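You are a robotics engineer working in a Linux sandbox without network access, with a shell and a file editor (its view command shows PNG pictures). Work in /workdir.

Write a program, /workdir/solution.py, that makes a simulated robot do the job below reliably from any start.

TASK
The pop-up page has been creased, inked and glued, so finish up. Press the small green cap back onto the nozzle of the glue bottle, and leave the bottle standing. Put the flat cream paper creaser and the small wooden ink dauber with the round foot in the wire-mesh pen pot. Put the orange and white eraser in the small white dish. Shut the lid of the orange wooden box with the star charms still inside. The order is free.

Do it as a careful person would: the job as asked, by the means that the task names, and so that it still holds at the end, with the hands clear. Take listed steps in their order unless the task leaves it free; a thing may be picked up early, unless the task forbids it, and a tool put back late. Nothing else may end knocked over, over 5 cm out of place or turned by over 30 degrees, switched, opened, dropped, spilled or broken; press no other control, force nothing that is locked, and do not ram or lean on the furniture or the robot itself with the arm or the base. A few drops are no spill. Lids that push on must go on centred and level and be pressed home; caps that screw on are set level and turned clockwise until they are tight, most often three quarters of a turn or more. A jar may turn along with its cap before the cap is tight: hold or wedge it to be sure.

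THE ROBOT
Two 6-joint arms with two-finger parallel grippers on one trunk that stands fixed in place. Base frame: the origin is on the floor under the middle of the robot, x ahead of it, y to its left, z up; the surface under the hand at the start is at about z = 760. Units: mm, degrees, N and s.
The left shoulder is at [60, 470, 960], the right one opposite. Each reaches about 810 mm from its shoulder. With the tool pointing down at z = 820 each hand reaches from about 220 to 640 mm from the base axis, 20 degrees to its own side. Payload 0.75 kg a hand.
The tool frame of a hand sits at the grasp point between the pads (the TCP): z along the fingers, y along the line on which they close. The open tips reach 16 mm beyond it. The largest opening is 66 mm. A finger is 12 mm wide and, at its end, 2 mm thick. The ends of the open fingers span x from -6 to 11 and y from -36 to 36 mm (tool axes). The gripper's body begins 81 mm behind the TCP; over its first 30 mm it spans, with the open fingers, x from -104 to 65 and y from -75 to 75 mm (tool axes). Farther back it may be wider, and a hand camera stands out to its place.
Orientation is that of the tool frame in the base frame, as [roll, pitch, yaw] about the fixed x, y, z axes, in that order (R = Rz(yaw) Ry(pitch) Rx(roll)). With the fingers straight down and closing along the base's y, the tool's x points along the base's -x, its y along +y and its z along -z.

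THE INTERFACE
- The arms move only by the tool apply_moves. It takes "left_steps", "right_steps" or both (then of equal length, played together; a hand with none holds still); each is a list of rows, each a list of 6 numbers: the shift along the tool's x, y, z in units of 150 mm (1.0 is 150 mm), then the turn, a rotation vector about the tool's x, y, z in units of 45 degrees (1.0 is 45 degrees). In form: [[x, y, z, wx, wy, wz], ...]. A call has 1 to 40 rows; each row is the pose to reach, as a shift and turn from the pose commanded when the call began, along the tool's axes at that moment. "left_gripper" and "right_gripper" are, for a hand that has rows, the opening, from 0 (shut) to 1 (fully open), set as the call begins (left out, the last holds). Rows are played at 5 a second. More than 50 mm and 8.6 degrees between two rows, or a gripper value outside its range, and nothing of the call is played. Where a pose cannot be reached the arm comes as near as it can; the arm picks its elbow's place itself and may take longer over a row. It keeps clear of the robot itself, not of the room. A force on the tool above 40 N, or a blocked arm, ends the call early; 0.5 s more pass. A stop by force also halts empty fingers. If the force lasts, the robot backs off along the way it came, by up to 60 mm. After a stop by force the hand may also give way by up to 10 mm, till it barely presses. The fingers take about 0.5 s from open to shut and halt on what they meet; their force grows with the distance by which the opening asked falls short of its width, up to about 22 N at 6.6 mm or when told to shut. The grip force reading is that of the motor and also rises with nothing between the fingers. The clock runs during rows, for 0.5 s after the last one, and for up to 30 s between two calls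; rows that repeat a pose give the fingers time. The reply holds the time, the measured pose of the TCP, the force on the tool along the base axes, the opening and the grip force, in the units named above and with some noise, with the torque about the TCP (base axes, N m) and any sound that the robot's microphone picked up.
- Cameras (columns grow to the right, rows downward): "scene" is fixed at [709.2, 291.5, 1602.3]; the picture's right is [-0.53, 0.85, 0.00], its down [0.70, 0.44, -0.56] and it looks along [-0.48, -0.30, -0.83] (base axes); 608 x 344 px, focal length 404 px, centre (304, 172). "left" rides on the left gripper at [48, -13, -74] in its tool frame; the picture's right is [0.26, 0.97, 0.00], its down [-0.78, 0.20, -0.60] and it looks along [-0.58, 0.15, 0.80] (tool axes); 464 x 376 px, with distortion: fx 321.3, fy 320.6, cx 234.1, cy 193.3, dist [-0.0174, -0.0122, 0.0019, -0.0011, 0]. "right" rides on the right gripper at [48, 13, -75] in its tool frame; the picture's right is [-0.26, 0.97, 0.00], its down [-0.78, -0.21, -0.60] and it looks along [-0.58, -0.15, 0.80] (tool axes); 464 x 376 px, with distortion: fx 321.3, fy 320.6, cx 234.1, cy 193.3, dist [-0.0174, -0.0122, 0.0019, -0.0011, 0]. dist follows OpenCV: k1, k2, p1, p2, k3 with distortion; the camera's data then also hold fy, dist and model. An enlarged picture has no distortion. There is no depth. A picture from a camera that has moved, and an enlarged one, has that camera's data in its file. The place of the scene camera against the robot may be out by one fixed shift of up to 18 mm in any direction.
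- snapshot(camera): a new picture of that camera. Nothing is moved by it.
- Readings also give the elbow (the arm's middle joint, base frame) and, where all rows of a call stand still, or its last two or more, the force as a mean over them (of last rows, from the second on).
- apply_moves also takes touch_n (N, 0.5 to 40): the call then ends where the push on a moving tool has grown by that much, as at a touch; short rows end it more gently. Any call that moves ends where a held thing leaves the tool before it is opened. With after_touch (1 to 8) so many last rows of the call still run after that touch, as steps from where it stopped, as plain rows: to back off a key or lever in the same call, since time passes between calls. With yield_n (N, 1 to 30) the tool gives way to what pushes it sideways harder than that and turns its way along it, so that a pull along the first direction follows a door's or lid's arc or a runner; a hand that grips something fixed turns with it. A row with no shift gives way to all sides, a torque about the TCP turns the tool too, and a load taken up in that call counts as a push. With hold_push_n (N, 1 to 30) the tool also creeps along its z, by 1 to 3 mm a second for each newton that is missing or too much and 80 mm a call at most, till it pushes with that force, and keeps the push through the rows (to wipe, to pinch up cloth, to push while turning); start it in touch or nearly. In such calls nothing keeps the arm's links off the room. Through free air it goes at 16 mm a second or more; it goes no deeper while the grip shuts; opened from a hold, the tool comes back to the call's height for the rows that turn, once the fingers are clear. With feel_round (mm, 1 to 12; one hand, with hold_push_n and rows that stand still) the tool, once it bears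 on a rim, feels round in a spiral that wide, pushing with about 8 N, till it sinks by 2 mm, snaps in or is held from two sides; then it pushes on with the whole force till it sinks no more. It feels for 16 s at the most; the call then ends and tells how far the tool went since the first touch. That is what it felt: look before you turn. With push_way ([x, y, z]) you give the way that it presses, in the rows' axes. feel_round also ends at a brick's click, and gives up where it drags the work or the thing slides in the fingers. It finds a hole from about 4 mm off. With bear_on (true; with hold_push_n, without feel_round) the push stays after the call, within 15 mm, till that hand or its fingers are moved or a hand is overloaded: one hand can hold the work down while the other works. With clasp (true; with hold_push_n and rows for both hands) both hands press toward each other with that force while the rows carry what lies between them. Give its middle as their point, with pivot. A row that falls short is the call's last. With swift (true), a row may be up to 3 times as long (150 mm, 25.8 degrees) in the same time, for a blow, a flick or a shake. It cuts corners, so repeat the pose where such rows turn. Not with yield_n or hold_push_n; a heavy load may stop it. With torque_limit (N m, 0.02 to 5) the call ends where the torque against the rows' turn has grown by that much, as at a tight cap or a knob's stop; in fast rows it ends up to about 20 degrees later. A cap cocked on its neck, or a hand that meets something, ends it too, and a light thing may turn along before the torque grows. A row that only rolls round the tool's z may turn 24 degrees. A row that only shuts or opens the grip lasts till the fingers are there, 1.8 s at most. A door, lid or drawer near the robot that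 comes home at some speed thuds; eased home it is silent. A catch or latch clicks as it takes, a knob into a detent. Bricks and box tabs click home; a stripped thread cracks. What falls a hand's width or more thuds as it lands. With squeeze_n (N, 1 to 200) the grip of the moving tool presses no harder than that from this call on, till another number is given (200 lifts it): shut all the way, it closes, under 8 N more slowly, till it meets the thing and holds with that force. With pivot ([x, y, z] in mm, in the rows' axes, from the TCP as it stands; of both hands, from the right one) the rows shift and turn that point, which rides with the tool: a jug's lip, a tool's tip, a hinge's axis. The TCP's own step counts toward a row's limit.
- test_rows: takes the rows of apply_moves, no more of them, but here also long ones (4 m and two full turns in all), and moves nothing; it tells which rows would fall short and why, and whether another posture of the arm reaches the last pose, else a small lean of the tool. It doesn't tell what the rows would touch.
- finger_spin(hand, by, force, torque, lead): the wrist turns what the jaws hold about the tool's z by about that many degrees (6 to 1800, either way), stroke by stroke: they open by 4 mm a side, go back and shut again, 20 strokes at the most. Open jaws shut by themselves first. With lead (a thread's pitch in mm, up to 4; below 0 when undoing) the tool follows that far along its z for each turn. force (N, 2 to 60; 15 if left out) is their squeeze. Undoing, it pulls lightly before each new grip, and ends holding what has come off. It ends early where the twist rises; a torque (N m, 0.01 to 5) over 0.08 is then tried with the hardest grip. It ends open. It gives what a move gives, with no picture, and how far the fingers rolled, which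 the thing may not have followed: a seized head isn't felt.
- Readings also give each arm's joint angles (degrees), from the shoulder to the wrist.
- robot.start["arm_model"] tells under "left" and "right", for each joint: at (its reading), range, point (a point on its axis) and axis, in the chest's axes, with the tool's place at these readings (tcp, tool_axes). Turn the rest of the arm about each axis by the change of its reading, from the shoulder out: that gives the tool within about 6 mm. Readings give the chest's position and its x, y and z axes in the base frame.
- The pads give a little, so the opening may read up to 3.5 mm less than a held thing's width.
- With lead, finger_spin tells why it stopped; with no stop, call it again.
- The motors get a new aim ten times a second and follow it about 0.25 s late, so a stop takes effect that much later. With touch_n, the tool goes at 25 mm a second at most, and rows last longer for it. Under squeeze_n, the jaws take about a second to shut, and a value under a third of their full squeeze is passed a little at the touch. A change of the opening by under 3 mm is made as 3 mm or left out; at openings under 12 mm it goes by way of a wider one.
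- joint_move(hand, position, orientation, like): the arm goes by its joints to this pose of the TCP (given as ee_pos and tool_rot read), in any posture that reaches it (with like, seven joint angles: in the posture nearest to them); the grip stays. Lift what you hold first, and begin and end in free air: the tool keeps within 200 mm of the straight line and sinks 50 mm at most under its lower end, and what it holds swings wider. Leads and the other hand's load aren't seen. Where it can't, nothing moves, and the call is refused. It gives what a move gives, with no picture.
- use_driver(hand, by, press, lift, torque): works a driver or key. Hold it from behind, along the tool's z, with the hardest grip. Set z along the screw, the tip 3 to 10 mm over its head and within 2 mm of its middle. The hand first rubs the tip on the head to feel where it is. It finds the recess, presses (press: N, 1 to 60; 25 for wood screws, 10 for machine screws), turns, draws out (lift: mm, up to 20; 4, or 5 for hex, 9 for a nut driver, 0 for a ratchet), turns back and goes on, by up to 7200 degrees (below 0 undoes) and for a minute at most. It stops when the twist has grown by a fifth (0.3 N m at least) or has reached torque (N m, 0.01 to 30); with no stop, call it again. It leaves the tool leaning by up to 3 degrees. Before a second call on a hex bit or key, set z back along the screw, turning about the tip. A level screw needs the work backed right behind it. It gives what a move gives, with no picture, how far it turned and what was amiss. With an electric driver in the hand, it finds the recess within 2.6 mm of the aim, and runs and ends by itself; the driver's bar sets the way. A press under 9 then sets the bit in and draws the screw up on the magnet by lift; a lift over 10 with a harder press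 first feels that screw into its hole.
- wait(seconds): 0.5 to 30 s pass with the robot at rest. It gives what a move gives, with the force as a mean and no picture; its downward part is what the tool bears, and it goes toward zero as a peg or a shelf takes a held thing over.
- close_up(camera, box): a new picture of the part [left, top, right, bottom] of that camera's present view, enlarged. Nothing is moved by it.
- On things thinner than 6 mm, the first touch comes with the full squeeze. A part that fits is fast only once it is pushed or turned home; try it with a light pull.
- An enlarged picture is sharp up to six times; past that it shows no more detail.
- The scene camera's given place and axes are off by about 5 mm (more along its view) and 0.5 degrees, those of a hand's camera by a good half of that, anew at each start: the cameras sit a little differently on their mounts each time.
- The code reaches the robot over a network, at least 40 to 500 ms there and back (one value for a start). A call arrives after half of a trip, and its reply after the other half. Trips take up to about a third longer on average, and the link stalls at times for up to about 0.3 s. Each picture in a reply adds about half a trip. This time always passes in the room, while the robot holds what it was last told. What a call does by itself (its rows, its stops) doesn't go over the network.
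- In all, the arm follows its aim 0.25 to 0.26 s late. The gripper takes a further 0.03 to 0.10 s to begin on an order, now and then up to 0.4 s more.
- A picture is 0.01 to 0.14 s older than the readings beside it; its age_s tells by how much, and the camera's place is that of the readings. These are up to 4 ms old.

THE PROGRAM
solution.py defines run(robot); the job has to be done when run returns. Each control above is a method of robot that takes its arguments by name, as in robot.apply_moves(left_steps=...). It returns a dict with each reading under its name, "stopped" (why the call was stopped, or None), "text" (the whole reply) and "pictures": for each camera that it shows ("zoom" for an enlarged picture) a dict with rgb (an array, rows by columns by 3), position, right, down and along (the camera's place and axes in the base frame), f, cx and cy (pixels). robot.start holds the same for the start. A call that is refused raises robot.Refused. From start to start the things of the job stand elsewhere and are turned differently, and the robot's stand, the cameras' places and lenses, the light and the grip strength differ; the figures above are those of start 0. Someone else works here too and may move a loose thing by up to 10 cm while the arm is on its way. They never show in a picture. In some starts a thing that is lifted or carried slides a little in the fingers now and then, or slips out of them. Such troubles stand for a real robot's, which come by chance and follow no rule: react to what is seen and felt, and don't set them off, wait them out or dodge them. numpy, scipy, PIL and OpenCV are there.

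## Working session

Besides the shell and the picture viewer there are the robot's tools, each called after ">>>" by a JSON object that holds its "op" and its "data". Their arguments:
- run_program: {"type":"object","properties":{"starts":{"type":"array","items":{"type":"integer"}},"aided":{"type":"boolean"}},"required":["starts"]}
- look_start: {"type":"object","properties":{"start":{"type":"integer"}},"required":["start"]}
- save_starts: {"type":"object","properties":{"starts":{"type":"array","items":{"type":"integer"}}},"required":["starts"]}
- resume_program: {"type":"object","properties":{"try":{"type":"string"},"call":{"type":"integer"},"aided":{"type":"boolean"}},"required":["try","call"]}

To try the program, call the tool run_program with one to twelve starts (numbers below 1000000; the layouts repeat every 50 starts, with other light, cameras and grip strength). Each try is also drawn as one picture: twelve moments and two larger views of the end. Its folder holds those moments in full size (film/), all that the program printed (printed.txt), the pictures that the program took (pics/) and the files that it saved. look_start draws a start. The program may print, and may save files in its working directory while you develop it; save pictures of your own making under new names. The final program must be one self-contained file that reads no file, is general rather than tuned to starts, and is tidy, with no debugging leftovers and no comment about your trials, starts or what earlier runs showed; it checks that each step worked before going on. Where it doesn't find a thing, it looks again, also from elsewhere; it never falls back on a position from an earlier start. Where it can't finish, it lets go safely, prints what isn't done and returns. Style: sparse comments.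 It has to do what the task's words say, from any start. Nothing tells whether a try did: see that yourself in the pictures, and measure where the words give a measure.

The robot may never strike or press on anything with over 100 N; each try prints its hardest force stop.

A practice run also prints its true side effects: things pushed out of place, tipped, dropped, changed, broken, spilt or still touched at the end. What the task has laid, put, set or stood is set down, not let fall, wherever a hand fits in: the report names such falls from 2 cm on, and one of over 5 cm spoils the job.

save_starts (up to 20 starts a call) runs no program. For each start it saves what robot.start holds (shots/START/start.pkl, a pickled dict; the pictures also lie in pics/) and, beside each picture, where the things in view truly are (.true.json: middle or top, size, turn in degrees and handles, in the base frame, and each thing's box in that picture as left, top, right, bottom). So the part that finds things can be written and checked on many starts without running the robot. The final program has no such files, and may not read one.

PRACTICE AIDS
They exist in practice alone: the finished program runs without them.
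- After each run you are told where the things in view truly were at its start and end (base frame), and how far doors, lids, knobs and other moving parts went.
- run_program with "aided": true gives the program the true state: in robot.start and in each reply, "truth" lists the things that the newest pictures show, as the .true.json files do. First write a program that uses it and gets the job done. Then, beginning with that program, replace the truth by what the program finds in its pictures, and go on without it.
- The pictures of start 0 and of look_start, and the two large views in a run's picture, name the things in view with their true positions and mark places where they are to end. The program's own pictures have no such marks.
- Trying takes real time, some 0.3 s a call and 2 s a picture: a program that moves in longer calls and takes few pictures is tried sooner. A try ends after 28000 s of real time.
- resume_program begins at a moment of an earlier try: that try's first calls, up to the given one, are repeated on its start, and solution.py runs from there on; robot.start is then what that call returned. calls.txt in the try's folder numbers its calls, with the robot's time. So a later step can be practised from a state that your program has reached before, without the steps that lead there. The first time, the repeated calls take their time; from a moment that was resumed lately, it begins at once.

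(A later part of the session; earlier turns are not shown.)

```bash
cd /workdir; mkdir -p dev; cat > dev/summ.py <<'E'
import json,pickle,glob,sys,os
import numpy as np
names=['eraser','trinket dish','glue bottle','glue cap','ink dauber','pen pot','bone folder','wooden trinket box','trinket box lid']
def truth(s):
    T={}
    for c in ['scene','left','right']:
        for t in json.load(open(f'shots/{s}/pics/000_{c}.true.json'))['things']:
            if t['name']=='star charm': continue
            T.setdefault(t['name'],dict(t,seen=[]))
            if 'box' in t: T[t['name']]['seen'].append(c[0])
    return T
if __name__=='__main__':
  S=sorted(int(os.path.basename(d)) for d in glob.glob('shots/*'))
  for n in names:
    print('==',n)
    for s in S:
        t=truth(s).get(n)
        if not t: print(s,None); continue
        print(s,{k:v for k,v in t.items() if k not in('name','box','moves')})
E
python3 dev/summ.py | tr -d "'" | sed 's/\.0//g' | cut -c1-200
```

```text
== eraser
0 {centre: [265, -47, 766], size: [62, 22, 12], yaw: 70, tilt: 0, foot_top_z: [760, 772], seen: [s]}
1 {centre: [342, -155, 766], size: [62, 22, 12], yaw: 113, tilt: 0, foot_top_z: [760, 772], seen: [s, r]}
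2 {centre: [393, -95, 766], size: [62, 22, 12], yaw: 62, tilt: 0, foot_top_z: [760, 772], seen: [s, l, r]}
3 {centre: [325, -208, 766], size: [62, 22, 12], yaw: -87, tilt: 0, foot_top_z: [760, 772], seen: [s, r]}
4 {centre: [295, -124, 766], size: [62, 22, 12], yaw: -173, tilt: 0, foot_top_z: [760, 772], seen: [s]}
5 {centre: [443, -75, 766], size: [62, 22, 12], yaw: 173, tilt: 0, foot_top_z: [760, 772], seen: [s, l, r]}
6 {centre: [330, -155, 766], size: [62, 22, 12], yaw: -148, tilt: 0, foot_top_z: [760, 772], seen: [s, l, r]}
7 {centre: [398, -253, 766], size: [62, 22, 12], yaw: -131, tilt: 0, foot_top_z: [760, 772], seen: [s, r]}
8 {centre: [351, -230, 766], size: [62, 22, 12], yaw: -131, tilt: 0, foot_top_z: [760, 772], seen: [s]}
9 {centre: [413, -114, 766], size: [62, 22, 12], yaw: 91, tilt: 0, foot_top_z: [760, 772], seen: [s, l, r]}
10 {centre: [305, -92, 766], size: [62, 22, 12], yaw: -38, tilt: 0, foot_top_z: [760, 772], seen: [s, r]}
11 {centre: [376, -82, 766], size: [62, 22, 12], yaw: -66, tilt: 0, foot_top_z: [760, 772], seen: [s, l, r]}
12 {centre: [334, -170, 766], size: [62, 22, 12], yaw: -123, tilt: 0, foot_top_z: [760, 772], seen: [s, l, r]}
13 {centre: [313, -75, 766], size: [62, 22, 12], yaw: 164, tilt: 0, foot_top_z: [760, 772], seen: [s, r]}
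14 {centre: [299, -173, 766], size: [62, 22, 12], yaw: 19, tilt: 0, foot_top_z: [760, 772], seen: [s, l]}
15 {centre: [318, -80, 766], size: [62, 22, 12], yaw: 130, tilt: 0, foot_top_z: [760, 772], seen: [s, r]}
16 {centre: [368, -242, 766], size: [62, 22, 12], yaw: 20, tilt: 0, foot_top_z: [760, 772], seen: [s, r]}
17 {centre: [328, -107, 766], size: [62, 22, 12], yaw: -1, tilt: 0, foot_top_z: [760, 772], seen: [s, r]}
18 {centre: [308, -144, 766], size: [62, 22, 12], yaw: -104, tilt: 0, foot_top_z: [760, 772], seen: [s, r]}
19 {centre: [286, -73, 766], size: [62, 22, 12], yaw: 173, tilt: 0, foot_top_z: [760, 772], seen: [s, l]}
20 {centre: [423, -134, 766], size: [62, 22, 12], yaw: -28, tilt: 0, foot_top_z: [760, 772], seen: [s, l, r]}
21 {centre: [301, -178, 766], size: [62, 22, 12], yaw: 18, tilt: 0, foot_top_z: [760, 772], seen: [s, l]}
22 {centre: [320, -58, 766], size: [62, 22, 12], yaw: -4, tilt: 0, foot_top_z: [760, 772], seen: [s, l, r]}
23 {centre: [257, -189, 766], size: [62, 22, 12], yaw: -114, tilt: 0, foot_top_z: [760, 772], seen: [s]}
24 {centre: [329, -134, 766], size: [62, 22, 12], yaw: 166, tilt: 0, foot_top_z: [760, 772], seen: [s, r]}
25 {centre: [309, -230, 766], size: [62, 22, 12], yaw: 104, tilt: 0, foot_top_z: [760, 772], seen: [s, r]}
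26 {centre: [303, -241, 766], size: [62, 22, 12], yaw: 10, tilt: 0, foot_top_z: [760, 772], seen: [s, r]}
27 {centre: [268, -253, 766], size: [62, 22, 12], yaw: -134, tilt: 0, foot_top_z: [760, 772], seen: [s]}
28 {centre: [254, -181, 766], size: [62, 22, 12], yaw: 3, tilt: 0, foot_top_z: [760, 772], seen: [s]}
29 {centre: [315, -89, 766], size: [62, 22, 12], yaw: 118, tilt: 0, foot_top_z: [760, 772], seen: [s, l]}
== trinket dish
0 {centre: [322, 101, 773], size: [100, 98, 25], yaw: -77, tilt: 0, foot_top_z: [760, 785], seen: [s, l]}
1 {centre: [278, 53, 773], size: [100, 98, 25], yaw: -103, tilt: 0, foot_top_z: [760, 785], seen: [s, l, r]}
2 {centre: [344, 36, 773], size: [100, 98, 25], yaw: 152, tilt: 0, foot_top_z: [760, 785], seen: [s, l, r]}
3 {centre: [296, -10, 773], size: [100, 98, 25], yaw: -8, tilt: 0, foot_top_z: [760, 785], seen: [s, l, r]}
4 {centre: [323, 27, 773], size: [100, 98, 25], yaw: -175, tilt: 0, foot_top_z: [760, 785], seen: [s, l]}
5 {centre: [302, 5, 773], size: [100, 98, 25], yaw: 108, tilt: 0, foot_top_z: [760, 785], seen: [s, l, r]}
6 {centre: [359, 30, 773], size: [100, 98, 25], yaw: 179, tilt: 0, foot_top_z: [760, 785], seen: [s, l, r]}
7 {centre: [326, -31, 773], size: [100, 98, 25], yaw: 13, tilt: 0, foot_top_z: [760, 785], seen: [s, l, r]}
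8 {centre: [277, -118, 773], size: [100, 98, 25], yaw: 177, tilt: 0, foot_top_z: [760, 785], seen: [s, l]}
9 {centre: [291, -107, 773], size: [100, 98, 25], yaw: -143, tilt: 0, foot_top_z: [760, 785], seen: [s, r]}
10 {centre: [293, 6, 773], size: [100, 98, 25], yaw: 91, tilt: 0, foot_top_z: [760, 785], seen: [s, r]}
11 {centre: [334, 33, 773], size: [100, 98, 25], yaw: 151, tilt: 0, foot_top_z: [760, 785], seen: [s, l, r]}
12 {centre: [369, -27, 773], size: [100, 98, 25], yaw: 98, tilt: 0, foot_top_z: [760, 785], seen: [s, l, r]}
13 {centre: [273, 97, 773], size: [100, 98, 25], yaw: -173, tilt: 0, foot_top_z: [760, 785], seen: [s, l]}
14 {centre: [281, -22, 773], size: [100, 98, 25], yaw: -116, tilt: 0, foot_top_z: [760, 785], seen: [s, l]}
15 {centre: [295, 58, 773], size: [100, 98, 25], yaw: 31, tilt: 0, foot_top_z: [760, 785], seen: [s, l, r]}
16 {centre: [320, -123, 773], size: [100, 98, 25], yaw: -179, tilt: 0, foot_top_z: [760, 785], seen: [s, r]}
17 {centre: [332, 14, 773], size: [100, 98, 25], yaw: 76, tilt: 0, foot_top_z: [760, 785], seen: [s, l, r]}
18 {centre: [380, 169, 773], size: [100, 98, 25], yaw: -127, tilt: 0, foot_top_z: [760, 785], seen: [s, l]}
19 {centre: [278, 76, 773], size: [100, 98, 25], yaw: -164, tilt: 0, foot_top_z: [760, 785], seen: [s, l]}
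20 {centre: [343, 27, 773], size: [100, 98, 25], yaw: -35, tilt: 0, foot_top_z: [760, 785], seen: [s, l]}
21 {centre: [316, -40, 773], size: [100, 98, 25], yaw: 2, tilt: 0, foot_top_z: [760, 785], seen: [s, l]}
22 {centre: [332, 55, 773], size: [100, 98, 25], yaw: -45, tilt: 0, foot_top_z: [760, 785], seen: [s, l, r]}
23 {centre: [320, 17, 773], size: [100, 98, 25], yaw: 20, tilt: 0, foot_top_z: [760, 785], seen: [s, l, r]}
24 {centre: [296, 30, 773], size: [100, 98, 25], yaw: 158, tilt: 0, foot_top_z: [760, 785], seen: [s, l, r]}
25 {centre: [267, -74, 773], size: [100, 98, 25], yaw: 0, tilt: 0, foot_top_z: [760, 785], seen: [s, l]}
26 {centre: [313, 68, 773], size: [100, 98, 25], yaw: 10, tilt: 0, foot_top_z: [760, 785], seen: [s, l, r]}
27 {centre: [300, -69, 773], size: [100, 98, 25], yaw: -115, tilt: 0, foot_top_z: [760, 785], seen: [s, l]}
28 {centre: [279, 8, 773], size: [100, 98, 25], yaw: 178, tilt: 0, foot_top_z: [760, 785], seen: [s, l]}
29 {centre: [292, 78, 773], size: [100, 98, 25], yaw: 88, tilt: 0, foot_top_z: [760, 785], seen: [s, l]}
== glue bottle
0 {centre: [470, -72, 845], size: [38, 38, 170], yaw: -3, tilt: 0, foot_top_z: [760, 930], seen: [s, l, r]}
1 {centre: [449, -51, 845], size: [38, 38, 170], yaw: -98, tilt: 0, foot_top_z: [760, 930], seen: [s, l, r]}
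2 {centre: [525, -89, 845], size: [38, 38, 170], yaw: 49, tilt: 0, foot_top_z: [760, 930], seen: [s, r]}
3 {centre: [421, -92, 845], size: [38, 38, 170], yaw: 106, tilt: 0, foot_top_z: [760, 930], seen: [s, l, r]}
4 {centre: [462, -125, 845], size: [38, 38, 170], yaw: -30, tilt: 0, foot_top_z: [760, 930], seen: [s, l, r]}
5 {centre: [473, -137, 845], size: [38, 38, 170], yaw: 159, tilt: 0, foot_top_z: [760, 930], seen: [s, l, r]}
6 {centre: [492, -126, 845], size: [38, 38, 170], yaw: -161, tilt: 0, foot_top_z: [760, 930], seen: [s, r]}
7 {centre: [507, -87, 845], size: [38, 38, 170], yaw: 86, tilt: 0, foot_top_z: [760, 930], seen: [s, r]}
8 {centre: [395, -119, 845], size: [38, 38, 170], yaw: 29, tilt: 0, foot_top_z: [760, 930], seen: [s, l]}
9 {centre: [467, -140, 845], size: [38, 38, 170], yaw: 73, tilt: 0, foot_top_z: [760, 930], seen: [s, l, r]}
10 {centre: [445, 18, 845], size: [38, 38, 170], yaw: -160, tilt: 0, foot_top_z: [760, 930], seen: [s, l, r]}
11 {centre: [487, -139, 845], size: [38, 38, 170], yaw: -21, tilt: 0, foot_top_z: [760, 930], seen: [s, l, r]}
12 {centre: [421, -129, 845], size: [38, 38, 170], yaw: 74, tilt: 0, foot_top_z: [760, 930], seen: [s, r]}
13 {centre: [451, -87, 845], size: [38, 38, 170], yaw: -15, tilt: 0, foot_top_z: [760, 930], seen: [s, l, r]}
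14 {centre: [419, -188, 845], size: [38, 38, 170], yaw: 179, tilt: 0, foot_top_z: [760, 930], seen: [s, l, r]}
15 {centre: [438, -81, 845], size: [38, 38, 170], yaw: 76, tilt: 0, foot_top_z: [760, 930], seen: [s, l, r]}
16 {centre: [484, -163, 845], size: [38, 38, 170], yaw: 117, tilt: 0, foot_top_z: [760, 930], seen: [s, l, r]}
17 {centre: [474, -114, 845], size: [38, 38, 170], yaw: -58, tilt: 0, foot_top_z: [760, 930], seen: [s, l, r]}
18 {centre: [503, -76, 845], size: [38, 38, 170], yaw: 125, tilt: 0, foot_top_z: [760, 930], seen: [s, l, r]}
19 {centre: [397, 8, 845], size: [38, 38, 170], yaw: -100, tilt: 0, foot_top_z: [760, 930], seen: [s, l, r]}
20 {centre: [524, -84, 845], size: [38, 38, 170], yaw: 2, tilt: 0, foot_top_z: [760, 930], seen: [s, r]}
21 {centre: [473, -189, 845], size: [38, 38, 170], yaw: -173, tilt: 0, foot_top_z: [760, 930], seen: [s, r]}
22 {centre: [420, -79, 845], size: [38, 38, 170], yaw: 27, tilt: 0, foot_top_z: [760, 930], seen: [s, l, r]}
23 {centre: [440, -109, 845], size: [38, 38, 170], yaw: -144, tilt: 0, foot_top_z: [760, 930], seen: [s, l, r]}
24 {centre: [441, -42, 845], size: [38, 38, 170], yaw: -83, tilt: 0, foot_top_z: [760, 930], seen: [s, l, r]}
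25 {centre: [476, -112, 845], size: [38, 38, 170], yaw: -171, tilt: 0, foot_top_z: [760, 930], seen: [s, r]}
26 {centre: [453, -111, 845], size: [38, 38, 170], yaw: -128, tilt: 0, foot_top_z: [760, 930], seen: [s, l, r]}
27 {centre: [455, -130, 845], size: [38, 38, 170], yaw: 79, tilt: 0, foot_top_z: [760, 930], seen: [s, r]}
28 {centre: [331, -106, 845], size: [38, 38, 170], yaw: -92, tilt: 0, foot_top_z: [760, 930], seen: [s, l, r]}
29 {centre: [412, -88, 845], size: [38, 38, 170], yaw: -152, tilt: 0, foot_top_z: [760, 930], seen: [s, l, r]}
== glue cap
0 {centre: [450, 20, 771], size: [14, 14, 21], yaw: -90, tilt: 0, foot_top_z: [760, 781], seen: [s, r]}
1 {centre: [450, 20, 771], size: [14, 14, 21], yaw: -90, tilt: 0, foot_top_z: [760, 781], seen: [l]}
2 {centre: [500, 20, 771], size: [14, 14, 21], yaw: -90, tilt: 0, foot_top_z: [760, 781], seen: [s, l, r]}
3 {centre: [450, -30, 771], size: [14, 14, 21], yaw: -90, tilt: 0, foot_top_z: [760, 781], seen: [s, r]}
4 {centre: [450, -30, 771], size: [14, 14, 21], yaw: -90, tilt: 0, foot_top_z: [760, 781], seen: [s, r]}
5 {centre: [450, -30, 771], size: [14, 14, 21], yaw: -90, tilt: 0, foot_top_z: [760, 781], seen: [s]}
6 {centre: [500, -30, 771], size: [14, 14, 21], yaw: -90, tilt: 0, foot_top_z: [760, 781], seen: [l]}
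7 {centre: [500, -30, 771], size: [14, 14, 21], yaw: -90, tilt: 0, foot_top_z: [760, 781], seen: [s, l]}
8 {centre: [450, -80, 771], size: [14, 14, 21], yaw: -90, tilt: 0, foot_top_z: [760, 781], seen: [s]}
9 {centre: [450, -30, 771], size: [14, 14, 21], yaw: -90, tilt: 0, foot_top_z: [760, 781], seen: [s, l]}
10 {centre: [450, -30, 771], size: [14, 14, 21], yaw: -90, tilt: 0, foot_top_z: [760, 781], seen: [s, l]}
11 {centre: [500, -30, 771], size: [14, 14, 21], yaw: -90, tilt: 0, foot_top_z: [760, 781], seen: [s]}
12 None
13 {centre: [450, -30, 771], size: [14, 14, 21], yaw: -90, tilt: 0, foot_top_z: [760, 781], seen: [s, l, r]}
14 {centre: [450, -80, 771], size: [14, 14, 21], yaw: -90, tilt: 0, foot_top_z: [760, 781], seen: [s, r]}
15 {centre: [450, 20, 771], size: [14, 14, 21], yaw: -90, tilt: 0, foot_top_z: [760, 781], seen: [s, r]}
16 {centre: [500, -80, 771], size: [14, 14, 21], yaw: -90, tilt: 0, foot_top_z: [760, 781], seen: [s, r]}
17 {centre: [450, -30, 771], size: [14, 14, 21], yaw: -90, tilt: 0, foot_top_z: [760, 781], seen: [s, l, r]}
18 None
19 {centre: [450, 20, 771], size: [14, 14, 21], yaw: -90, tilt: 0, foot_top_z: [760, 781], seen: [s, r]}
20 {centre: [500, -30, 771], size: [14, 14, 21], yaw: -90, tilt: 0, foot_top_z: [760, 781], seen: [s]}
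21 {centre: [450, -80, 771], size: [14, 14, 21], yaw: -90, tilt: 0, foot_top_z: [760, 781], seen: [r]}
22 {centre: [450, -30, 771], size: [14, 14, 21], yaw: -90, tilt: 0, foot_top_z: [760, 781], seen: [s, r]}
23 {centre: [450, -30, 771], size: [14, 14, 21], yaw: -90, tilt: 0, foot_top_z: [760, 781], seen: [s]}
24 {centre: [450, 20, 771], size: [14, 14, 21], yaw: -90, tilt: 0, foot_top_z: [760, 781], seen: [s]}
25 {centre: [450, -30, 771], size: [14, 14, 21], yaw: -90, tilt: 0, foot_top_z: [760, 781], seen: [s, l, r]}
26 {centre: [450, -30, 771], size: [14, 14, 21], yaw: -90, tilt: 0, foot_top_z: [760, 781], seen: [r]}
27 {centre: [450, -80, 771], size: [14, 14, 21], yaw: -90, tilt: 0, foot_top_z: [760, 781], seen: [r]}
28 {centre: [450, -30, 771], size: [14, 14, 21], yaw: -90, tilt: 0, foot_top_z: [760, 781], seen: [r]}
29 {centre: [450, 20, 771], size: [14, 14, 21], yaw: -90, tilt: 0, foot_top_z: [760, 781], seen: [l, r]}
== ink dauber
0 {centre: [463, 288, 795], size: [32, 32, 70], yaw: -168, tilt: 0, foot_top_z: [760, 830], seen: [s, l]}
1 {centre: [470, 372, 795], size: [32, 32, 70], yaw: 62, tilt: 0, foot_top_z: [760, 830], seen: [s, l]}
2 {centre: [521, 352, 795], size: [32, 32, 70], yaw: 74, tilt: 0, foot_top_z: [760, 830], seen: [s, l]}
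3 {centre: [460, 303, 795], size: [32, 32, 70], yaw: -68, tilt: 0, foot_top_z: [760, 830], seen: [s]}
4 {centre: [413, 314, 795], size: [32, 32, 70], yaw: -38, tilt: 0, foot_top_z: [760, 830], seen: [s, l]}
5 {centre: [323, 154, 795], size: [32, 32, 70], yaw: -17, tilt: 0, foot_top_z: [760, 830], seen: [s, l]}
6 {centre: [374, 175, 795], size: [32, 32, 70], yaw: 86, tilt: 0, foot_top_z: [760, 830], seen: [s, l]}
7 {centre: [472, 236, 795], size: [32, 32, 70], yaw: 19, tilt: 0, foot_top_z: [760, 830], seen: [s, l]}
8 {centre: [391, 194, 795], size: [32, 32, 70], yaw: 92, tilt: 0, foot_top_z: [760, 830], seen: [s, l]}
9 {centre: [460, 325, 795], size: [32, 32, 70], yaw: -102, tilt: 0, foot_top_z: [760, 830], seen: [s, l]}
10 {centre: [474, 258, 795], size: [32, 32, 70], yaw: -35, tilt: 0, foot_top_z: [760, 830], seen: [s, l]}
11 {centre: [484, 260, 795], size: [32, 32, 70], yaw: 159, tilt: 0, foot_top_z: [760, 830], seen: [s, l]}
12 {centre: [458, 229, 795], size: [32, 32, 70], yaw: -86, tilt: 0, foot_top_z: [760, 830], seen: [s, l]}
13 {centre: [468, 276, 795], size: [32, 32, 70], yaw: 92, tilt: 0, foot_top_z: [760, 830], seen: [s, l]}
14 {centre: [473, 145, 795], size: [32, 32, 70], yaw: -20, tilt: 0, foot_top_z: [760, 830], seen: [s, l]}
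15 {centre: [409, 318, 795], size: [32, 32, 70], yaw: -84, tilt: 0, foot_top_z: [760, 830], seen: [s, l]}
16 {centre: [476, 122, 795], size: [32, 32, 70], yaw: 9, tilt: 0, foot_top_z: [760, 830], seen: [s, l]}
17 {centre: [474, 286, 795], size: [32, 32, 70], yaw: -18, tilt: 0, foot_top_z: [760, 830], seen: [s, l]}
18 {centre: [495, 222, 795], size: [32, 32, 70], yaw: 127, tilt: 0, foot_top_z: [760, 830], seen: [s, l]}
19 {centre: [440, 283, 795], size: [32, 32, 70], yaw: -58, tilt: 0, foot_top_z: [760, 830], seen: [s, l]}
20 {centre: [474, 203, 795], size: [32, 32, 70], yaw: 119, tilt: 0, foot_top_z: [760, 830], seen: [s, l]}
21 {centre: [465, 244, 795], size: [32, 32, 70], yaw: 53, tilt: 0, foot_top_z: [760, 830], seen: [s]}
22 {centre: [457, 196, 795], size: [32, 32, 70], yaw: -130, tilt: 0, foot_top_z: [760, 830], seen: [s, l]}
23 {centre: [415, 156, 795], size: [32, 32, 70], yaw: 66, tilt: 0, foot_top_z: [760, 830], seen: [s, l]}
24 {centre: [466, 314, 795], size: [32, 32, 70], yaw: -124, tilt: 0, foot_top_z: [760, 830], seen: [s, l]}
25 {centre: [468, 247, 795], size: [32, 32, 70], yaw: 142, tilt: 0, foot_top_z: [760, 830], seen: [s, l]}
26 {centre: [441, 146, 795], size: [32, 32, 70], yaw: 10, tilt: 0, foot_top_z: [760, 830], seen: [s, l]}
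27 {centre: [360, 237, 795], size: [32, 32, 70], yaw: 44, tilt: 0, foot_top_z: [760, 830], seen: [s, l]}
28 {centre: [394, 242, 795], size: [32, 32, 70], yaw: -102, tilt: 0, foot_top_z: [760, 830], seen: [s, l]}
29 {centre: [444, 316, 795], size: [32, 32, 70], yaw: 103, tilt: 0, foot_top_z: [760, 830], seen: [s, l]}
== pen pot
0 {centre: [448, 100, 809], size: [80, 80, 98], yaw: -99, tilt: 0, foot_top_z: [760, 858], seen: [s, l, r]}
1 {centre: [444, 143, 809], size: [80, 80, 98], yaw: 158, tilt: 0, foot_top_z: [760, 858], seen: [s, l, r]}
2 {centre: [489, 90, 809], size: [80, 80, 98], yaw: 95, tilt: 0, foot_top_z: [760, 858], seen: [s, l]}
3 {centre: [432, 69, 809], size: [80, 80, 98], yaw: 109, tilt: 0, foot_top_z: [760, 858], seen: [s, l, r]}
4 {centre: [434, 185, 809], size: [80, 80, 98], yaw: 111, tilt: 0, foot_top_z: [760, 858], seen: [s, l]}
5 {centre: [436, 127, 809], size: [80, 80, 98], yaw: 6, tilt: 0, foot_top_z: [760, 858], seen: [s, l, r]}
6 {centre: [488, 48, 809], size: [80, 80, 98], yaw: -98, tilt: 0, foot_top_z: [760, 858], seen: [s, l, r]}
7 {centre: [505, 80, 809], size: [80, 80, 98], yaw: -90, tilt: 0, foot_top_z: [760, 858], seen: [s, l, r]}
8 {centre: [431, -17, 809], size: [80, 80, 98], yaw: -177, tilt: 0, foot_top_z: [760, 858], seen: [s, l]}
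9 {centre: [436, 56, 809], size: [80, 80, 98], yaw: 105, tilt: 0, foot_top_z: [760, 858], seen: [s, l, r]}
10 {centre: [434, 113, 809], size: [80, 80, 98], yaw: -74, tilt: 0, foot_top_z: [760, 858], seen: [s, l, r]}
11 {centre: [482, 66, 809], size: [80, 80, 98], yaw: -5, tilt: 0, foot_top_z: [760, 858], seen: [s, l, r]}
12 {centre: [432, 113, 809], size: [80, 80, 98], yaw: -123, tilt: 0, foot_top_z: [760, 858], seen: [s, l]}
13 {centre: [437, 90, 809], size: [80, 80, 98], yaw: -44, tilt: 0, foot_top_z: [760, 858], seen: [s, l, r]}
14 {centre: [448, 34, 809], size: [80, 80, 98], yaw: 82, tilt: 0, foot_top_z: [760, 858], seen: [s, l, r]}
15 {centre: [453, 147, 809], size: [80, 80, 98], yaw: 3, tilt: 0, foot_top_z: [760, 858], seen: [s, l, r]}
16 {centre: [485, 4, 809], size: [80, 80, 98], yaw: 45, tilt: 0, foot_top_z: [760, 858], seen: [s, l, r]}
17 {centre: [429, 158, 809], size: [80, 80, 98], yaw: -99, tilt: 0, foot_top_z: [760, 858], seen: [s, l]}
18 {centre: [505, 130, 809], size: [80, 80, 98], yaw: -90, tilt: 0, foot_top_z: [760, 858], seen: [s, l, r]}
19 {centre: [455, 130, 809], size: [80, 80, 98], yaw: -90, tilt: 0, foot_top_z: [760, 858], seen: [s, l, r]}
20 {centre: [491, 94, 809], size: [80, 80, 98], yaw: 75, tilt: 0, foot_top_z: [760, 858], seen: [s, l]}
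21 {centre: [379, 97, 809], size: [80, 80, 98], yaw: 20, tilt: 0, foot_top_z: [760, 858], seen: [s, l]}
22 {centre: [455, 80, 809], size: [80, 80, 98], yaw: -90, tilt: 0, foot_top_z: [760, 858], seen: [s, l, r]}
23 {centre: [455, 80, 809], size: [80, 80, 98], yaw: -90, tilt: 0, foot_top_z: [760, 858], seen: [s, l, r]}
24 {centre: [444, 181, 809], size: [80, 80, 98], yaw: 27, tilt: 0, foot_top_z: [760, 858], seen: [s, l, r]}
25 {centre: [434, 142, 809], size: [80, 80, 98], yaw: 51, tilt: 0, foot_top_z: [760, 858], seen: [s, l]}
26 {centre: [439, 66, 809], size: [80, 80, 98], yaw: 88, tilt: 0, foot_top_z: [760, 858], seen: [s, l, r]}
27 {centre: [448, 13, 809], size: [80, 80, 98], yaw: 162, tilt: 0, foot_top_z: [760, 858], seen: [s, l, r]}
28 {centre: [442, 87, 809], size: [80, 80, 98], yaw: -72, tilt: 0, foot_top_z: [760, 858], seen: [s, l]}
29 {centre: [430, 121, 809], size: [80, 80, 98], yaw: 6, tilt: 0, foot_top_z: [760, 858], seen: [s, l, r]}
== bone folder
0 {centre: [303, 305, 763], size: [151, 20, 6], yaw: 150, tilt: 0, foot_top_z: [760, 766], seen: [s, l]}
1 {centre: [357, 369, 763], size: [151, 20, 6], yaw: -174, tilt: 0, foot_top_z: [760, 766], seen: [s, l]}
2 {centre: [369, 200, 763], size: [151, 20, 6], yaw: 176, tilt: 0, foot_top_z: [760, 766], seen: [s, l, r]}
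3 {centre: [324, 316, 763], size: [151, 20, 6], yaw: -134, tilt: 0, foot_top_z: [760, 766], seen: [s, l]}
4 {centre: [306, 245, 763], size: [151, 20, 6], yaw: -88, tilt: 0, foot_top_z: [760, 766], seen: [s, l]}
5 {centre: [287, 252, 763], size: [151, 20, 6], yaw: 12, tilt: 0, foot_top_z: [760, 766], seen: [s, l]}
6 {centre: [295, 224, 763], size: [151, 20, 6], yaw: 83, tilt: 0, foot_top_z: [760, 766], seen: [s, l]}
7 {centre: [318, 207, 763], size: [151, 20, 6], yaw: -121, tilt: 0, foot_top_z: [760, 766], seen: [s, l]}
8 {centre: [309, 51, 763], size: [151, 20, 6], yaw: 178, tilt: 0, foot_top_z: [760, 766], seen: [s, l]}
9 {centre: [331, 175, 763], size: [151, 20, 6], yaw: -117, tilt: 0, foot_top_z: [760, 766], seen: [s, l]}
10 {centre: [278, 244, 763], size: [151, 20, 6], yaw: -123, tilt: 0, foot_top_z: [760, 766], seen: [s, l]}
11 {centre: [341, 217, 763], size: [151, 20, 6], yaw: -103, tilt: 0, foot_top_z: [760, 766], seen: [s, l]}
12 {centre: [256, 39, 763], size: [151, 20, 6], yaw: -89, tilt: 0, foot_top_z: [760, 766], seen: [s, l]}
13 {centre: [320, 312, 763], size: [151, 20, 6], yaw: -109, tilt: 0, foot_top_z: [760, 766], seen: [s, l]}
14 {centre: [354, 142, 763], size: [151, 20, 6], yaw: 101, tilt: 0, foot_top_z: [760, 766], seen: [s, l]}
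15 {centre: [302, 345, 763], size: [151, 20, 6], yaw: -129, tilt: 0, foot_top_z: [760, 766], seen: [s, l]}
16 {centre: [365, 157, 763], size: [151, 20, 6], yaw: -44, tilt: 0, foot_top_z: [760, 766], seen: [s, l]}
17 {centre: [317, 254, 763], size: [151, 20, 6], yaw: 85, tilt: 0, foot_top_z: [760, 766], seen: [s, l]}
18 {centre: [466, 314, 763], size: [151, 20, 6], yaw: -165, tilt: 0, foot_top_z: [760, 766], seen: [s, l]}
19 {centre: [284, 260, 763], size: [151, 20, 6], yaw: 133, tilt: 0, foot_top_z: [760, 766], seen: [s, l]}
20 {centre: [395, 293, 763], size: [151, 20, 6], yaw: 83, tilt: 0, foot_top_z: [760, 766], seen: [s, l]}
21 {centre: [359, 244, 763], size: [151, 20, 6], yaw: -86, tilt: 0, foot_top_z: [760, 766], seen: [s, l]}
22 {centre: [347, 280, 763], size: [151, 20, 6], yaw: -165, tilt: 0, foot_top_z: [760, 766], seen: [s, l]}
23 {centre: [300, 237, 763], size: [151, 20, 6], yaw: -64, tilt: 0, foot_top_z: [760, 766], seen: [s, l]}
24 {centre: [379, 352, 763], size: [151, 20, 6], yaw: -116, tilt: 0, foot_top_z: [760, 766], seen: [s, l]}
25 {centre: [292, 280, 763], size: [151, 20, 6], yaw: -147, tilt: 0, foot_top_z: [760, 766], seen: [s, l]}
26 {centre: [374, 261, 763], size: [151, 20, 6], yaw: 122, tilt: 0, foot_top_z: [760, 766], seen: [s, l]}
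27 {centre: [416, 133, 763], size: [151, 20, 6], yaw: 33, tilt: 0, foot_top_z: [760, 766], seen: [s, l]}
28 {centre: [322, 302, 763], size: [151, 20, 6], yaw: -75, tilt: 0, foot_top_z: [760, 766], seen: [s, l]}
29 {centre: [346, 256, 763], size: [151, 20, 6], yaw: -141, tilt: 0, foot_top_z: [760, 766], seen: [s, l]}
== wooden trinket box
0 {centre: [430, -180, 774], size: [100, 70, 28], yaw: -90, tilt: 0, foot_top_z: [760, 788], seen: [s, r]}
1 {centre: [430, -180, 774], size: [100, 70, 28], yaw: -90, tilt: 0, foot_top_z: [760, 788], seen: [s, r]}
2 {centre: [480, -180, 774], size: [100, 70, 28], yaw: -90, tilt: 0, foot_top_z: [760, 788], seen: [s, r]}
3 {centre: [430, -230, 774], size: [100, 70, 28], yaw: -90, tilt: 0, foot_top_z: [760, 788], seen: [s, r]}
4 {centre: [430, -230, 774], size: [100, 70, 28], yaw: -90, tilt: 0, foot_top_z: [760, 788], seen: [s, r]}
5 {centre: [430, -230, 774], size: [100, 70, 28], yaw: -90, tilt: 0, foot_top_z: [760, 788], seen: [s, r]}
6 {centre: [480, -230, 774], size: [100, 70, 28], yaw: -90, tilt: 0, foot_top_z: [760, 788], seen: [s, l, r]}
7 {centre: [480, -230, 774], size: [100, 70, 28], yaw: -90, tilt: 0, foot_top_z: [760, 788], seen: [s, r]}
8 {centre: [430, -280, 774], size: [100, 70, 28], yaw: -90, tilt: 0, foot_top_z: [760, 788], seen: [s, r]}
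9 {centre: [430, -230, 774], size: [100, 70, 28], yaw: -90, tilt: 0, foot_top_z: [760, 788], seen: [s, r]}
10 {centre: [430, -230, 774], size: [100, 70, 28], yaw: -90, tilt: 0, foot_top_z: [760, 788], seen: [s, r]}
11 {centre: [480, -230, 774], size: [100, 70, 28], yaw: -90, tilt: 0, foot_top_z: [760, 788], seen: [s, l, r]}
12 {centre: [430, -280, 774], size: [100, 70, 28], yaw: -90, tilt: 0, foot_top_z: [760, 788], seen: [s, r]}
13 {centre: [430, -230, 774], size: [100, 70, 28], yaw: -90, tilt: 0, foot_top_z: [760, 788], seen: [s, r]}
14 {centre: [430, -280, 774], size: [100, 70, 28], yaw: -90, tilt: 0, foot_top_z: [760, 788], seen: [s, r]}
15 {centre: [430, -180, 774], size: [100, 70, 28], yaw: -90, tilt: 0, foot_top_z: [760, 788], seen: [s, r]}
16 {centre: [480, -280, 774], size: [100, 70, 28], yaw: -90, tilt: 0, foot_top_z: [760, 788], seen: [s, r]}
17 {centre: [430, -230, 774], size: [100, 70, 28], yaw: -90, tilt: 0, foot_top_z: [760, 788], seen: [s, r]}
18 {centre: [480, -180, 774], size: [100, 70, 28], yaw: -90, tilt: 0, foot_top_z: [760, 788], seen: [s, r]}
19 {centre: [430, -180, 774], size: [100, 70, 28], yaw: -90, tilt: 0, foot_top_z: [760, 788], seen: [s, l, r]}
20 {centre: [480, -230, 774], size: [100, 70, 28], yaw: -90, tilt: 0, foot_top_z: [760, 788], seen: [s, l, r]}
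21 {centre: [430, -280, 774], size: [100, 70, 28], yaw: -90, tilt: 0, foot_top_z: [760, 788], seen: [s, r]}
22 {centre: [430, -230, 774], size: [100, 70, 28], yaw: -90, tilt: 0, foot_top_z: [760, 788], seen: [s, r]}
23 {centre: [430, -230, 774], size: [100, 70, 28], yaw: -90, tilt: 0, foot_top_z: [760, 788], seen: [s, r]}
24 {centre: [430, -180, 774], size: [100, 70, 28], yaw: -90, tilt: 0, foot_top_z: [760, 788], seen: [s, r]}
25 {centre: [430, -230, 774], size: [100, 70, 28], yaw: -90, tilt: 0, foot_top_z: [760, 788], seen: [s, l, r]}
26 {centre: [430, -230, 774], size: [100, 70, 28], yaw: -90, tilt: 0, foot_top_z: [760, 788], seen: [s, r]}
27 {centre: [430, -280, 774], size: [100, 70, 28], yaw: -90, tilt: 0, foot_top_z: [760, 788], seen: [s, r]}
28 {centre: [430, -230, 774], size: [100, 70, 28], yaw: -90, tilt: 0, foot_top_z: [760, 788], seen: [s, l, r]}
29 {centre: [430, -180, 774], size: [100, 70, 28], yaw: -90, tilt: 0, foot_top_z: [760, 788], seen: [s, l, r]}
== trinket box lid
0 {centre: [480, -180, 821], handles: [[493, -168, 857]], axis: [0, 1, 0], pivot: [466, -180, 788], now: 110, shut_open: [0, 110], seen: [s, r]}
1 {centre: [480, -180, 821], handles: [[493, -168, 857]], axis: [0, 1, 0], pivot: [466, -180, 788], now: 110, shut_open: [0, 110], seen: [s, r]}
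2 {centre: [530, -180, 821], handles: [[543, -168, 857]], axis: [0, 1, 0], pivot: [515, -180, 788], now: 110, shut_open: [0, 110], seen: [s, r]}
3 {centre: [480, -230, 821], handles: [[493, -218, 857]], axis: [0, 1, 0], pivot: [465, -230, 788], now: 110, shut_open: [0, 110], seen: [s, r]}
4 {centre: [480, -230, 821], handles: [[493, -218, 857]], axis: [0, 1, 0], pivot: [465, -230, 788], now: 110, shut_open: [0, 110], seen: [s, r]}
5 {centre: [480, -230, 821], handles: [[493, -218, 857]], axis: [0, 1, 0], pivot: [465, -230, 788], now: 110, shut_open: [0, 110], seen: [s, r]}
6 {centre: [530, -230, 821], handles: [[543, -218, 857]], axis: [0, 1, 0], pivot: [515, -230, 788], now: 110, shut_open: [0, 110], seen: [s, r]}
7 {centre: [530, -230, 821], handles: [[543, -218, 857]], axis: [0, 1, 0], pivot: [515, -230, 788], now: 110, shut_open: [0, 110], seen: [s, r]}
8 {centre: [480, -280, 821], handles: [[493, -268, 857]], axis: [0, 1, 0], pivot: [466, -280, 788], now: 110, shut_open: [0, 110], seen: [s, r]}
9 {centre: [480, -230, 821], handles: [[493, -218, 857]], axis: [0, 1, 0], pivot: [465, -230, 788], now: 110, shut_open: [0, 110], seen: [s, r]}
10 {centre: [480, -230, 821], handles: [[493, -218, 857]], axis: [0, 1, 0], pivot: [465, -230, 788], now: 110, shut_open: [0, 110], seen: [s, r]}
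11 {centre: [530, -230, 821], handles: [[543, -218, 857]], axis: [0, 1, 0], pivot: [515, -230, 788], now: 110, shut_open: [0, 110], seen: [s, r]}
12 {centre: [480, -280, 821], handles: [[493, -268, 857]], axis: [0, 1, 0], pivot: [465, -280, 788], now: 110, shut_open: [0, 110], seen: [s, r]}
13 {centre: [480, -230, 821], handles: [[493, -218, 857]], axis: [0, 1, 0], pivot: [465, -230, 788], now: 110, shut_open: [0, 110], seen: [s, r]}
14 {centre: [480, -280, 821], handles: [[493, -268, 857]], axis: [0, 1, 0], pivot: [465, -280, 788], now: 110, shut_open: [0, 110], seen: [s, r]}
15 {centre: [480, -180, 821], handles: [[493, -168, 857]], axis: [0, 1, 0], pivot: [465, -180, 788], now: 110, shut_open: [0, 110], seen: [s, r]}
16 {centre: [530, -280, 821], handles: [[543, -268, 857]], axis: [0, 1, 0], pivot: [515, -280, 788], now: 110, shut_open: [0, 110], seen: [s, r]}
17 {centre: [480, -230, 821], handles: [[493, -218, 857]], axis: [0, 1, 0], pivot: [465, -230, 788], now: 110, shut_open: [0, 110], seen: [s, r]}
18 {centre: [530, -180, 821], handles: [[543, -168, 857]], axis: [0, 1, 0], pivot: [516, -180, 788], now: 110, shut_open: [0, 110], seen: [s, r]}
19 {centre: [480, -180, 821], handles: [[493, -168, 857]], axis: [0, 1, 0], pivot: [466, -180, 788], now: 110, shut_open: [0, 110], seen: [s, r]}
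20 {centre: [530, -230, 821], handles: [[543, -218, 857]], axis: [0, 1, 0], pivot: [515, -230, 788], now: 110, shut_open: [0, 110], seen: [s, r]}
21 {centre: [480, -280, 821], handles: [[493, -268, 857]], axis: [0, 1, 0], pivot: [465, -280, 788], now: 110, shut_open: [0, 110], seen: [s, r]}
22 {centre: [480, -230, 821], handles: [[493, -218, 857]], axis: [0, 1, 0], pivot: [465, -230, 788], now: 110, shut_open: [0, 110], seen: [s, r]}
23 {centre: [480, -230, 821], handles: [[493, -218, 857]], axis: [0, 1, 0], pivot: [465, -230, 788], now: 110, shut_open: [0, 110], seen: [s, r]}
24 {centre: [480, -180, 821], handles: [[493, -168, 857]], axis: [0, 1, 0], pivot: [466, -180, 788], now: 110, shut_open: [0, 110], seen: [s, r]}
25 {centre: [480, -230, 821], handles: [[493, -218, 857]], axis: [0, 1, 0], pivot: [465, -230, 788], now: 110, shut_open: [0, 110], seen: [s, r]}
26 {centre: [480, -230, 821], handles: [[493, -218, 857]], axis: [0, 1, 0], pivot: [465, -230, 788], now: 110, shut_open: [0, 110], seen: [s, r]}
27 {centre: [480, -280, 821], handles: [[493, -268, 857]], axis: [0, 1, 0], pivot: [465, -280, 788], now: 110, shut_open: [0, 110], seen: [s, r]}
28 {centre: [480, -230, 821], handles: [[493, -218, 857]], axis: [0, 1, 0], pivot: [466, -230, 788], now: 110, shut_open: [0, 110], seen: [s, r]}
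29 {centre: [480, -180, 821], handles: [[493, -168, 857]], axis: [0, 1, 0], pivot: [466, -180, 788], now: 110, shut_open: [0, 110], seen: [s, r]}
```

```bash
cd /workdir; cat > dev/mont.py <<'E'
import sys,cv2,numpy as np
def mont(files,out,cols=3,scale=1.0):
    ims=[cv2.imread(f) if isinstance(f,str) else f for f in files]
    h=max(i.shape[0] for i in ims);w=max(i.shape[1] for i in ims)
    rows=(len(ims)+cols-1)//cols
    M=np.zeros((rows*h,cols*w,3),np.uint8)
    for k,i in enumerate(ims):
        M[(k//cols)*h:(k//cols)*h+i.shape[0],(k%cols)*w:(k%cols)*w+i.shape[1]]=i
    if scale!=1: M=cv2.resize(M,None,fx=scale,fy=scale,interpolation=cv2.INTER_AREA if scale<1 else cv2.INTER_CUBIC)
    cv2.imwrite(out,M)
if __name__=='__main__':
    mont(sys.argv[4:],sys.argv[1],int(sys.argv[2]),float(sys.argv[3]))
E
python3 dev/mont.py dev/m.png 3 1 $(for i in 0 1 2 3 4 5 6 7 8 9 10 11; do echo shots/$i/pics/000_scene.png; done)
```

```text
(no output)
```

View /workdir/dev/m.png

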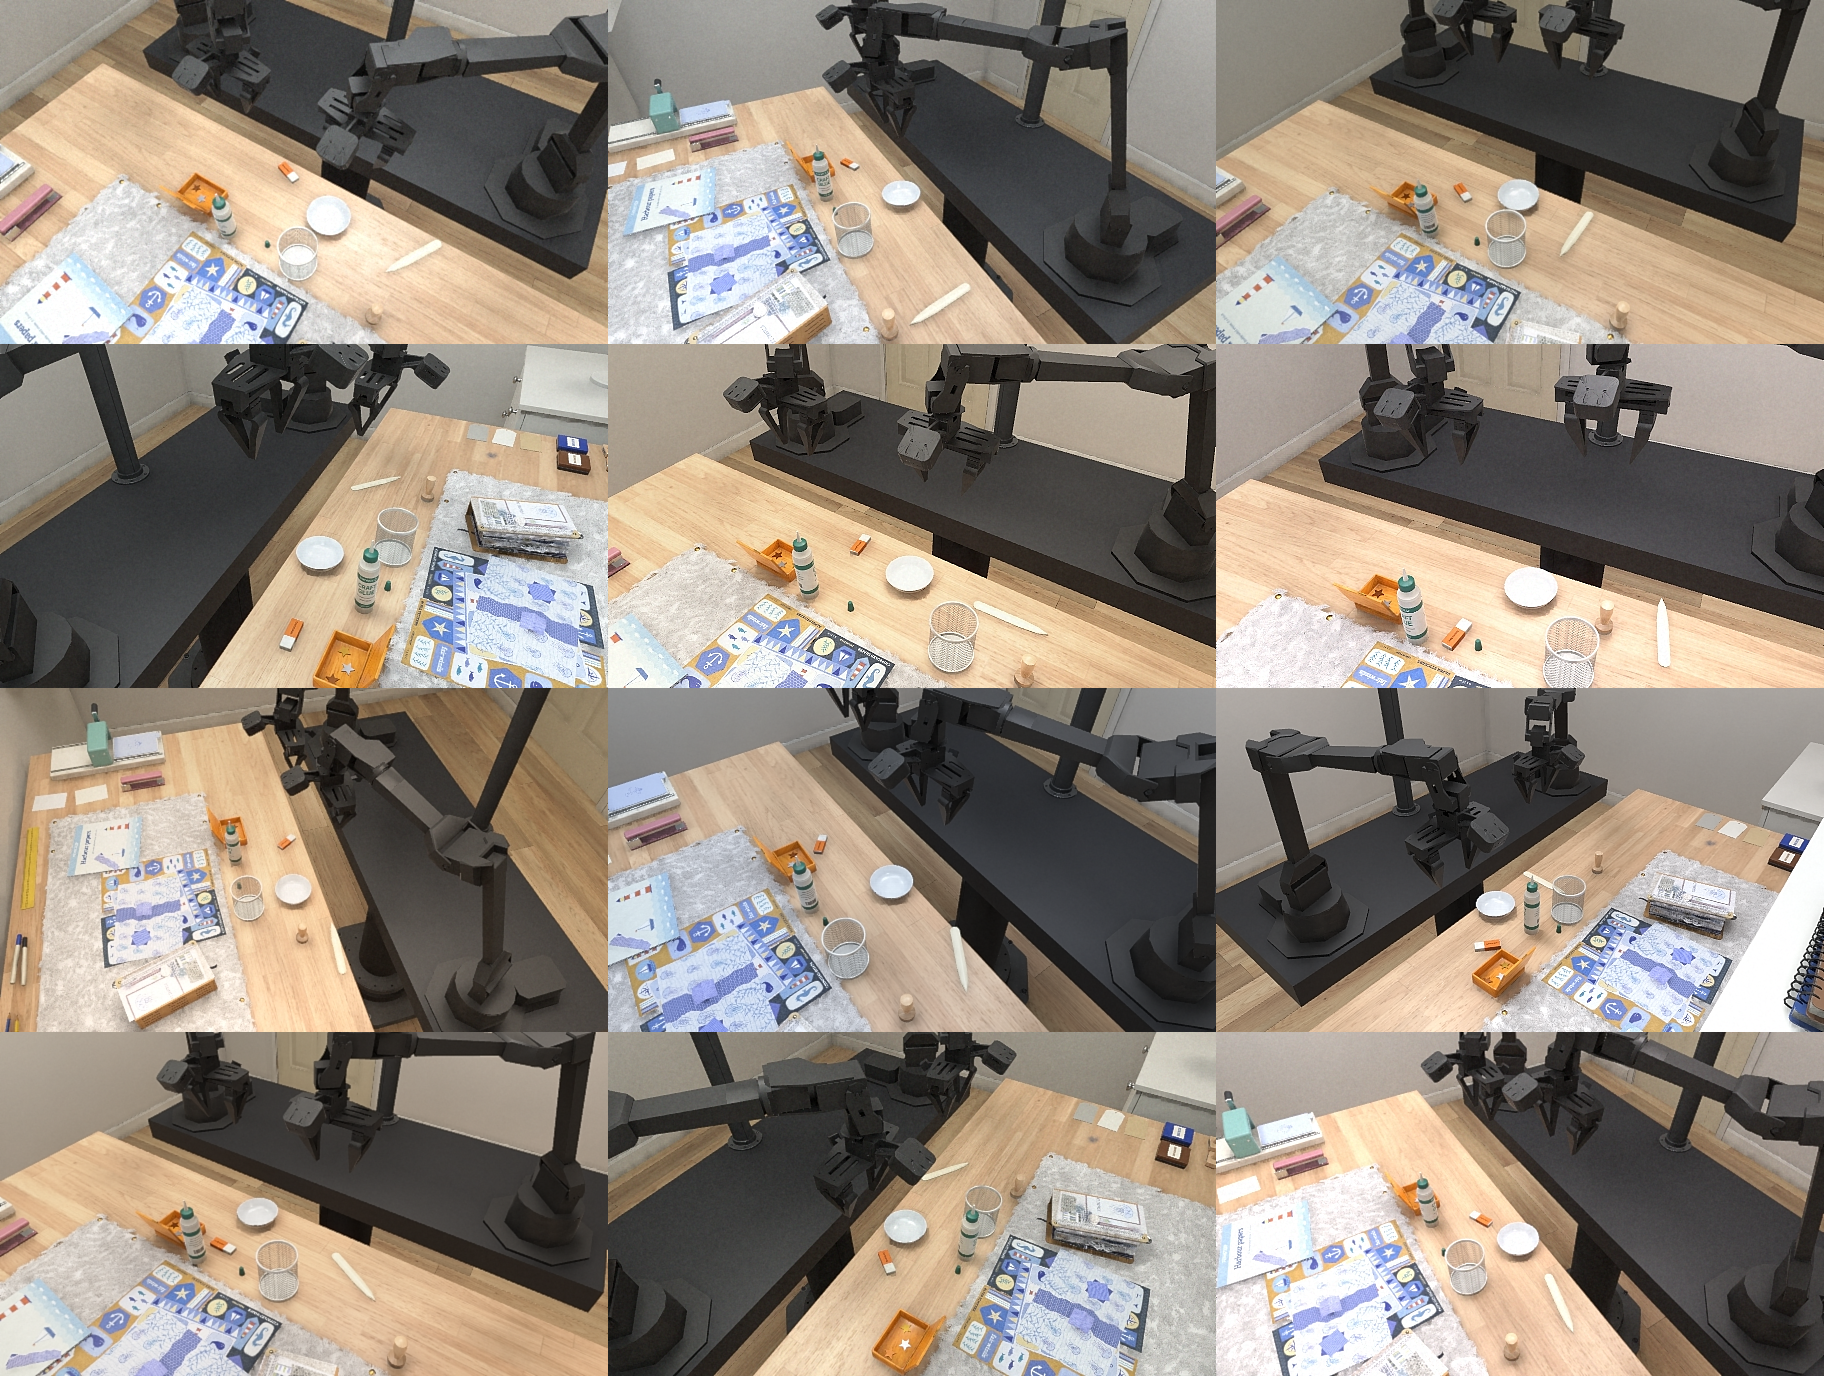

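```bash
cd /workdir; cat > solution.py <<'E'
import numpy as np, pickle, cv2
from scipy.spatial.transform import Rotation as Rot

def R_of(rpy): return Rot.from_euler('xyz', rpy, degrees=True).as_matrix()
class Arm:
    def __init__(s, robot, side):
        s.robot, s.side = robot, side
        s.p = np.array(robot.start[side+'_ee_pos']); s.R = R_of(robot.start[side+'_tool_rot'])
    def go(s, p, R, grip=None, **kw):
        p = np.array(p, float)
        d = s.R.T @ (p - s.p); w = Rot.from_matrix(s.R.T @ R).as_rotvec(degrees=True)
        n = int(max(1, np.ceil(np.linalg.norm(d)/30), np.ceil(np.linalg.norm(w)/7)))
        rows = [list(d*k/n/150)+list(w*k/n/45) for k in range(1, n+1)]
        rows += rows[-1:]*2
        a = {s.side+'_steps': rows}
        if grip is not None: a[s.side+'_gripper'] = grip
        r = s.robot.apply_moves(**a, **kw)
        s.p, s.R = p, R
        print('go', s.side, p, '->', r[s.side+'_ee_pos'], r[s.side+'_tool_rot'], r[s.side+'_wrist_force'], r['stopped'], list(r['pictures']), r['time_s'])
        return r
def proj(c, P):
    d = np.array(P)-c['position']
    z = d@c['along']
    return np.array([c['cx']+c['f']*(d@c['right'])/z, c['cy']+c['f']*(d@c['down'])/z])
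def run(robot):
    log = []
    T = {t['name']: t for t in robot.start['truth']} if isinstance(robot.start['truth'], list) else robot.start['truth']
    print(T.keys())
    c = robot.start['pictures']['scene']
    for n in ['glue cap','glue bottle','ink dauber','pen pot','bone folder','wooden trinket box','eraser','trinket dish']:
        u = proj(c, T[n]['centre'])
        r = robot.close_up(camera='scene', box=[int(u[0]-50), int(u[1]-40), int(u[0]+50), int(u[1]+40)])
        log.append(r)
    print(r['text'], r.keys(), {k:(v if k!='rgb' else v.shape) for k,v in r['pictures']['zoom'].items()})
    D = R_of([180,0,180])
    L, Rr = Arm(robot,'left'), Arm(robot,'right')
    r = Rr.go([380,-80,1000], D); print(r['text']); log.append(r)
    log.append(robot.snapshot(camera='right'))
    r = Rr.go([380,-80,1000], D, grip=0.2); log.append(r)
    log.append(robot.snapshot(camera='right'))
    r = Rr.go([380,-80,1000], D, grip=0.0); log.append(r)
    log.append(robot.snapshot(camera='right'))
    b = np.array(T['glue bottle']['centre'])
    r = Rr.go([b[0]-30,b[1],980], D, grip=1.0); log.append(r)
    log.append(robot.snapshot(camera='right'))
    log.append(robot.close_up(camera='right', box=[150,60,330,220]))
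    pickle.dump(log, open('log.pkl','wb'))
E
```

```text
(no output)
```

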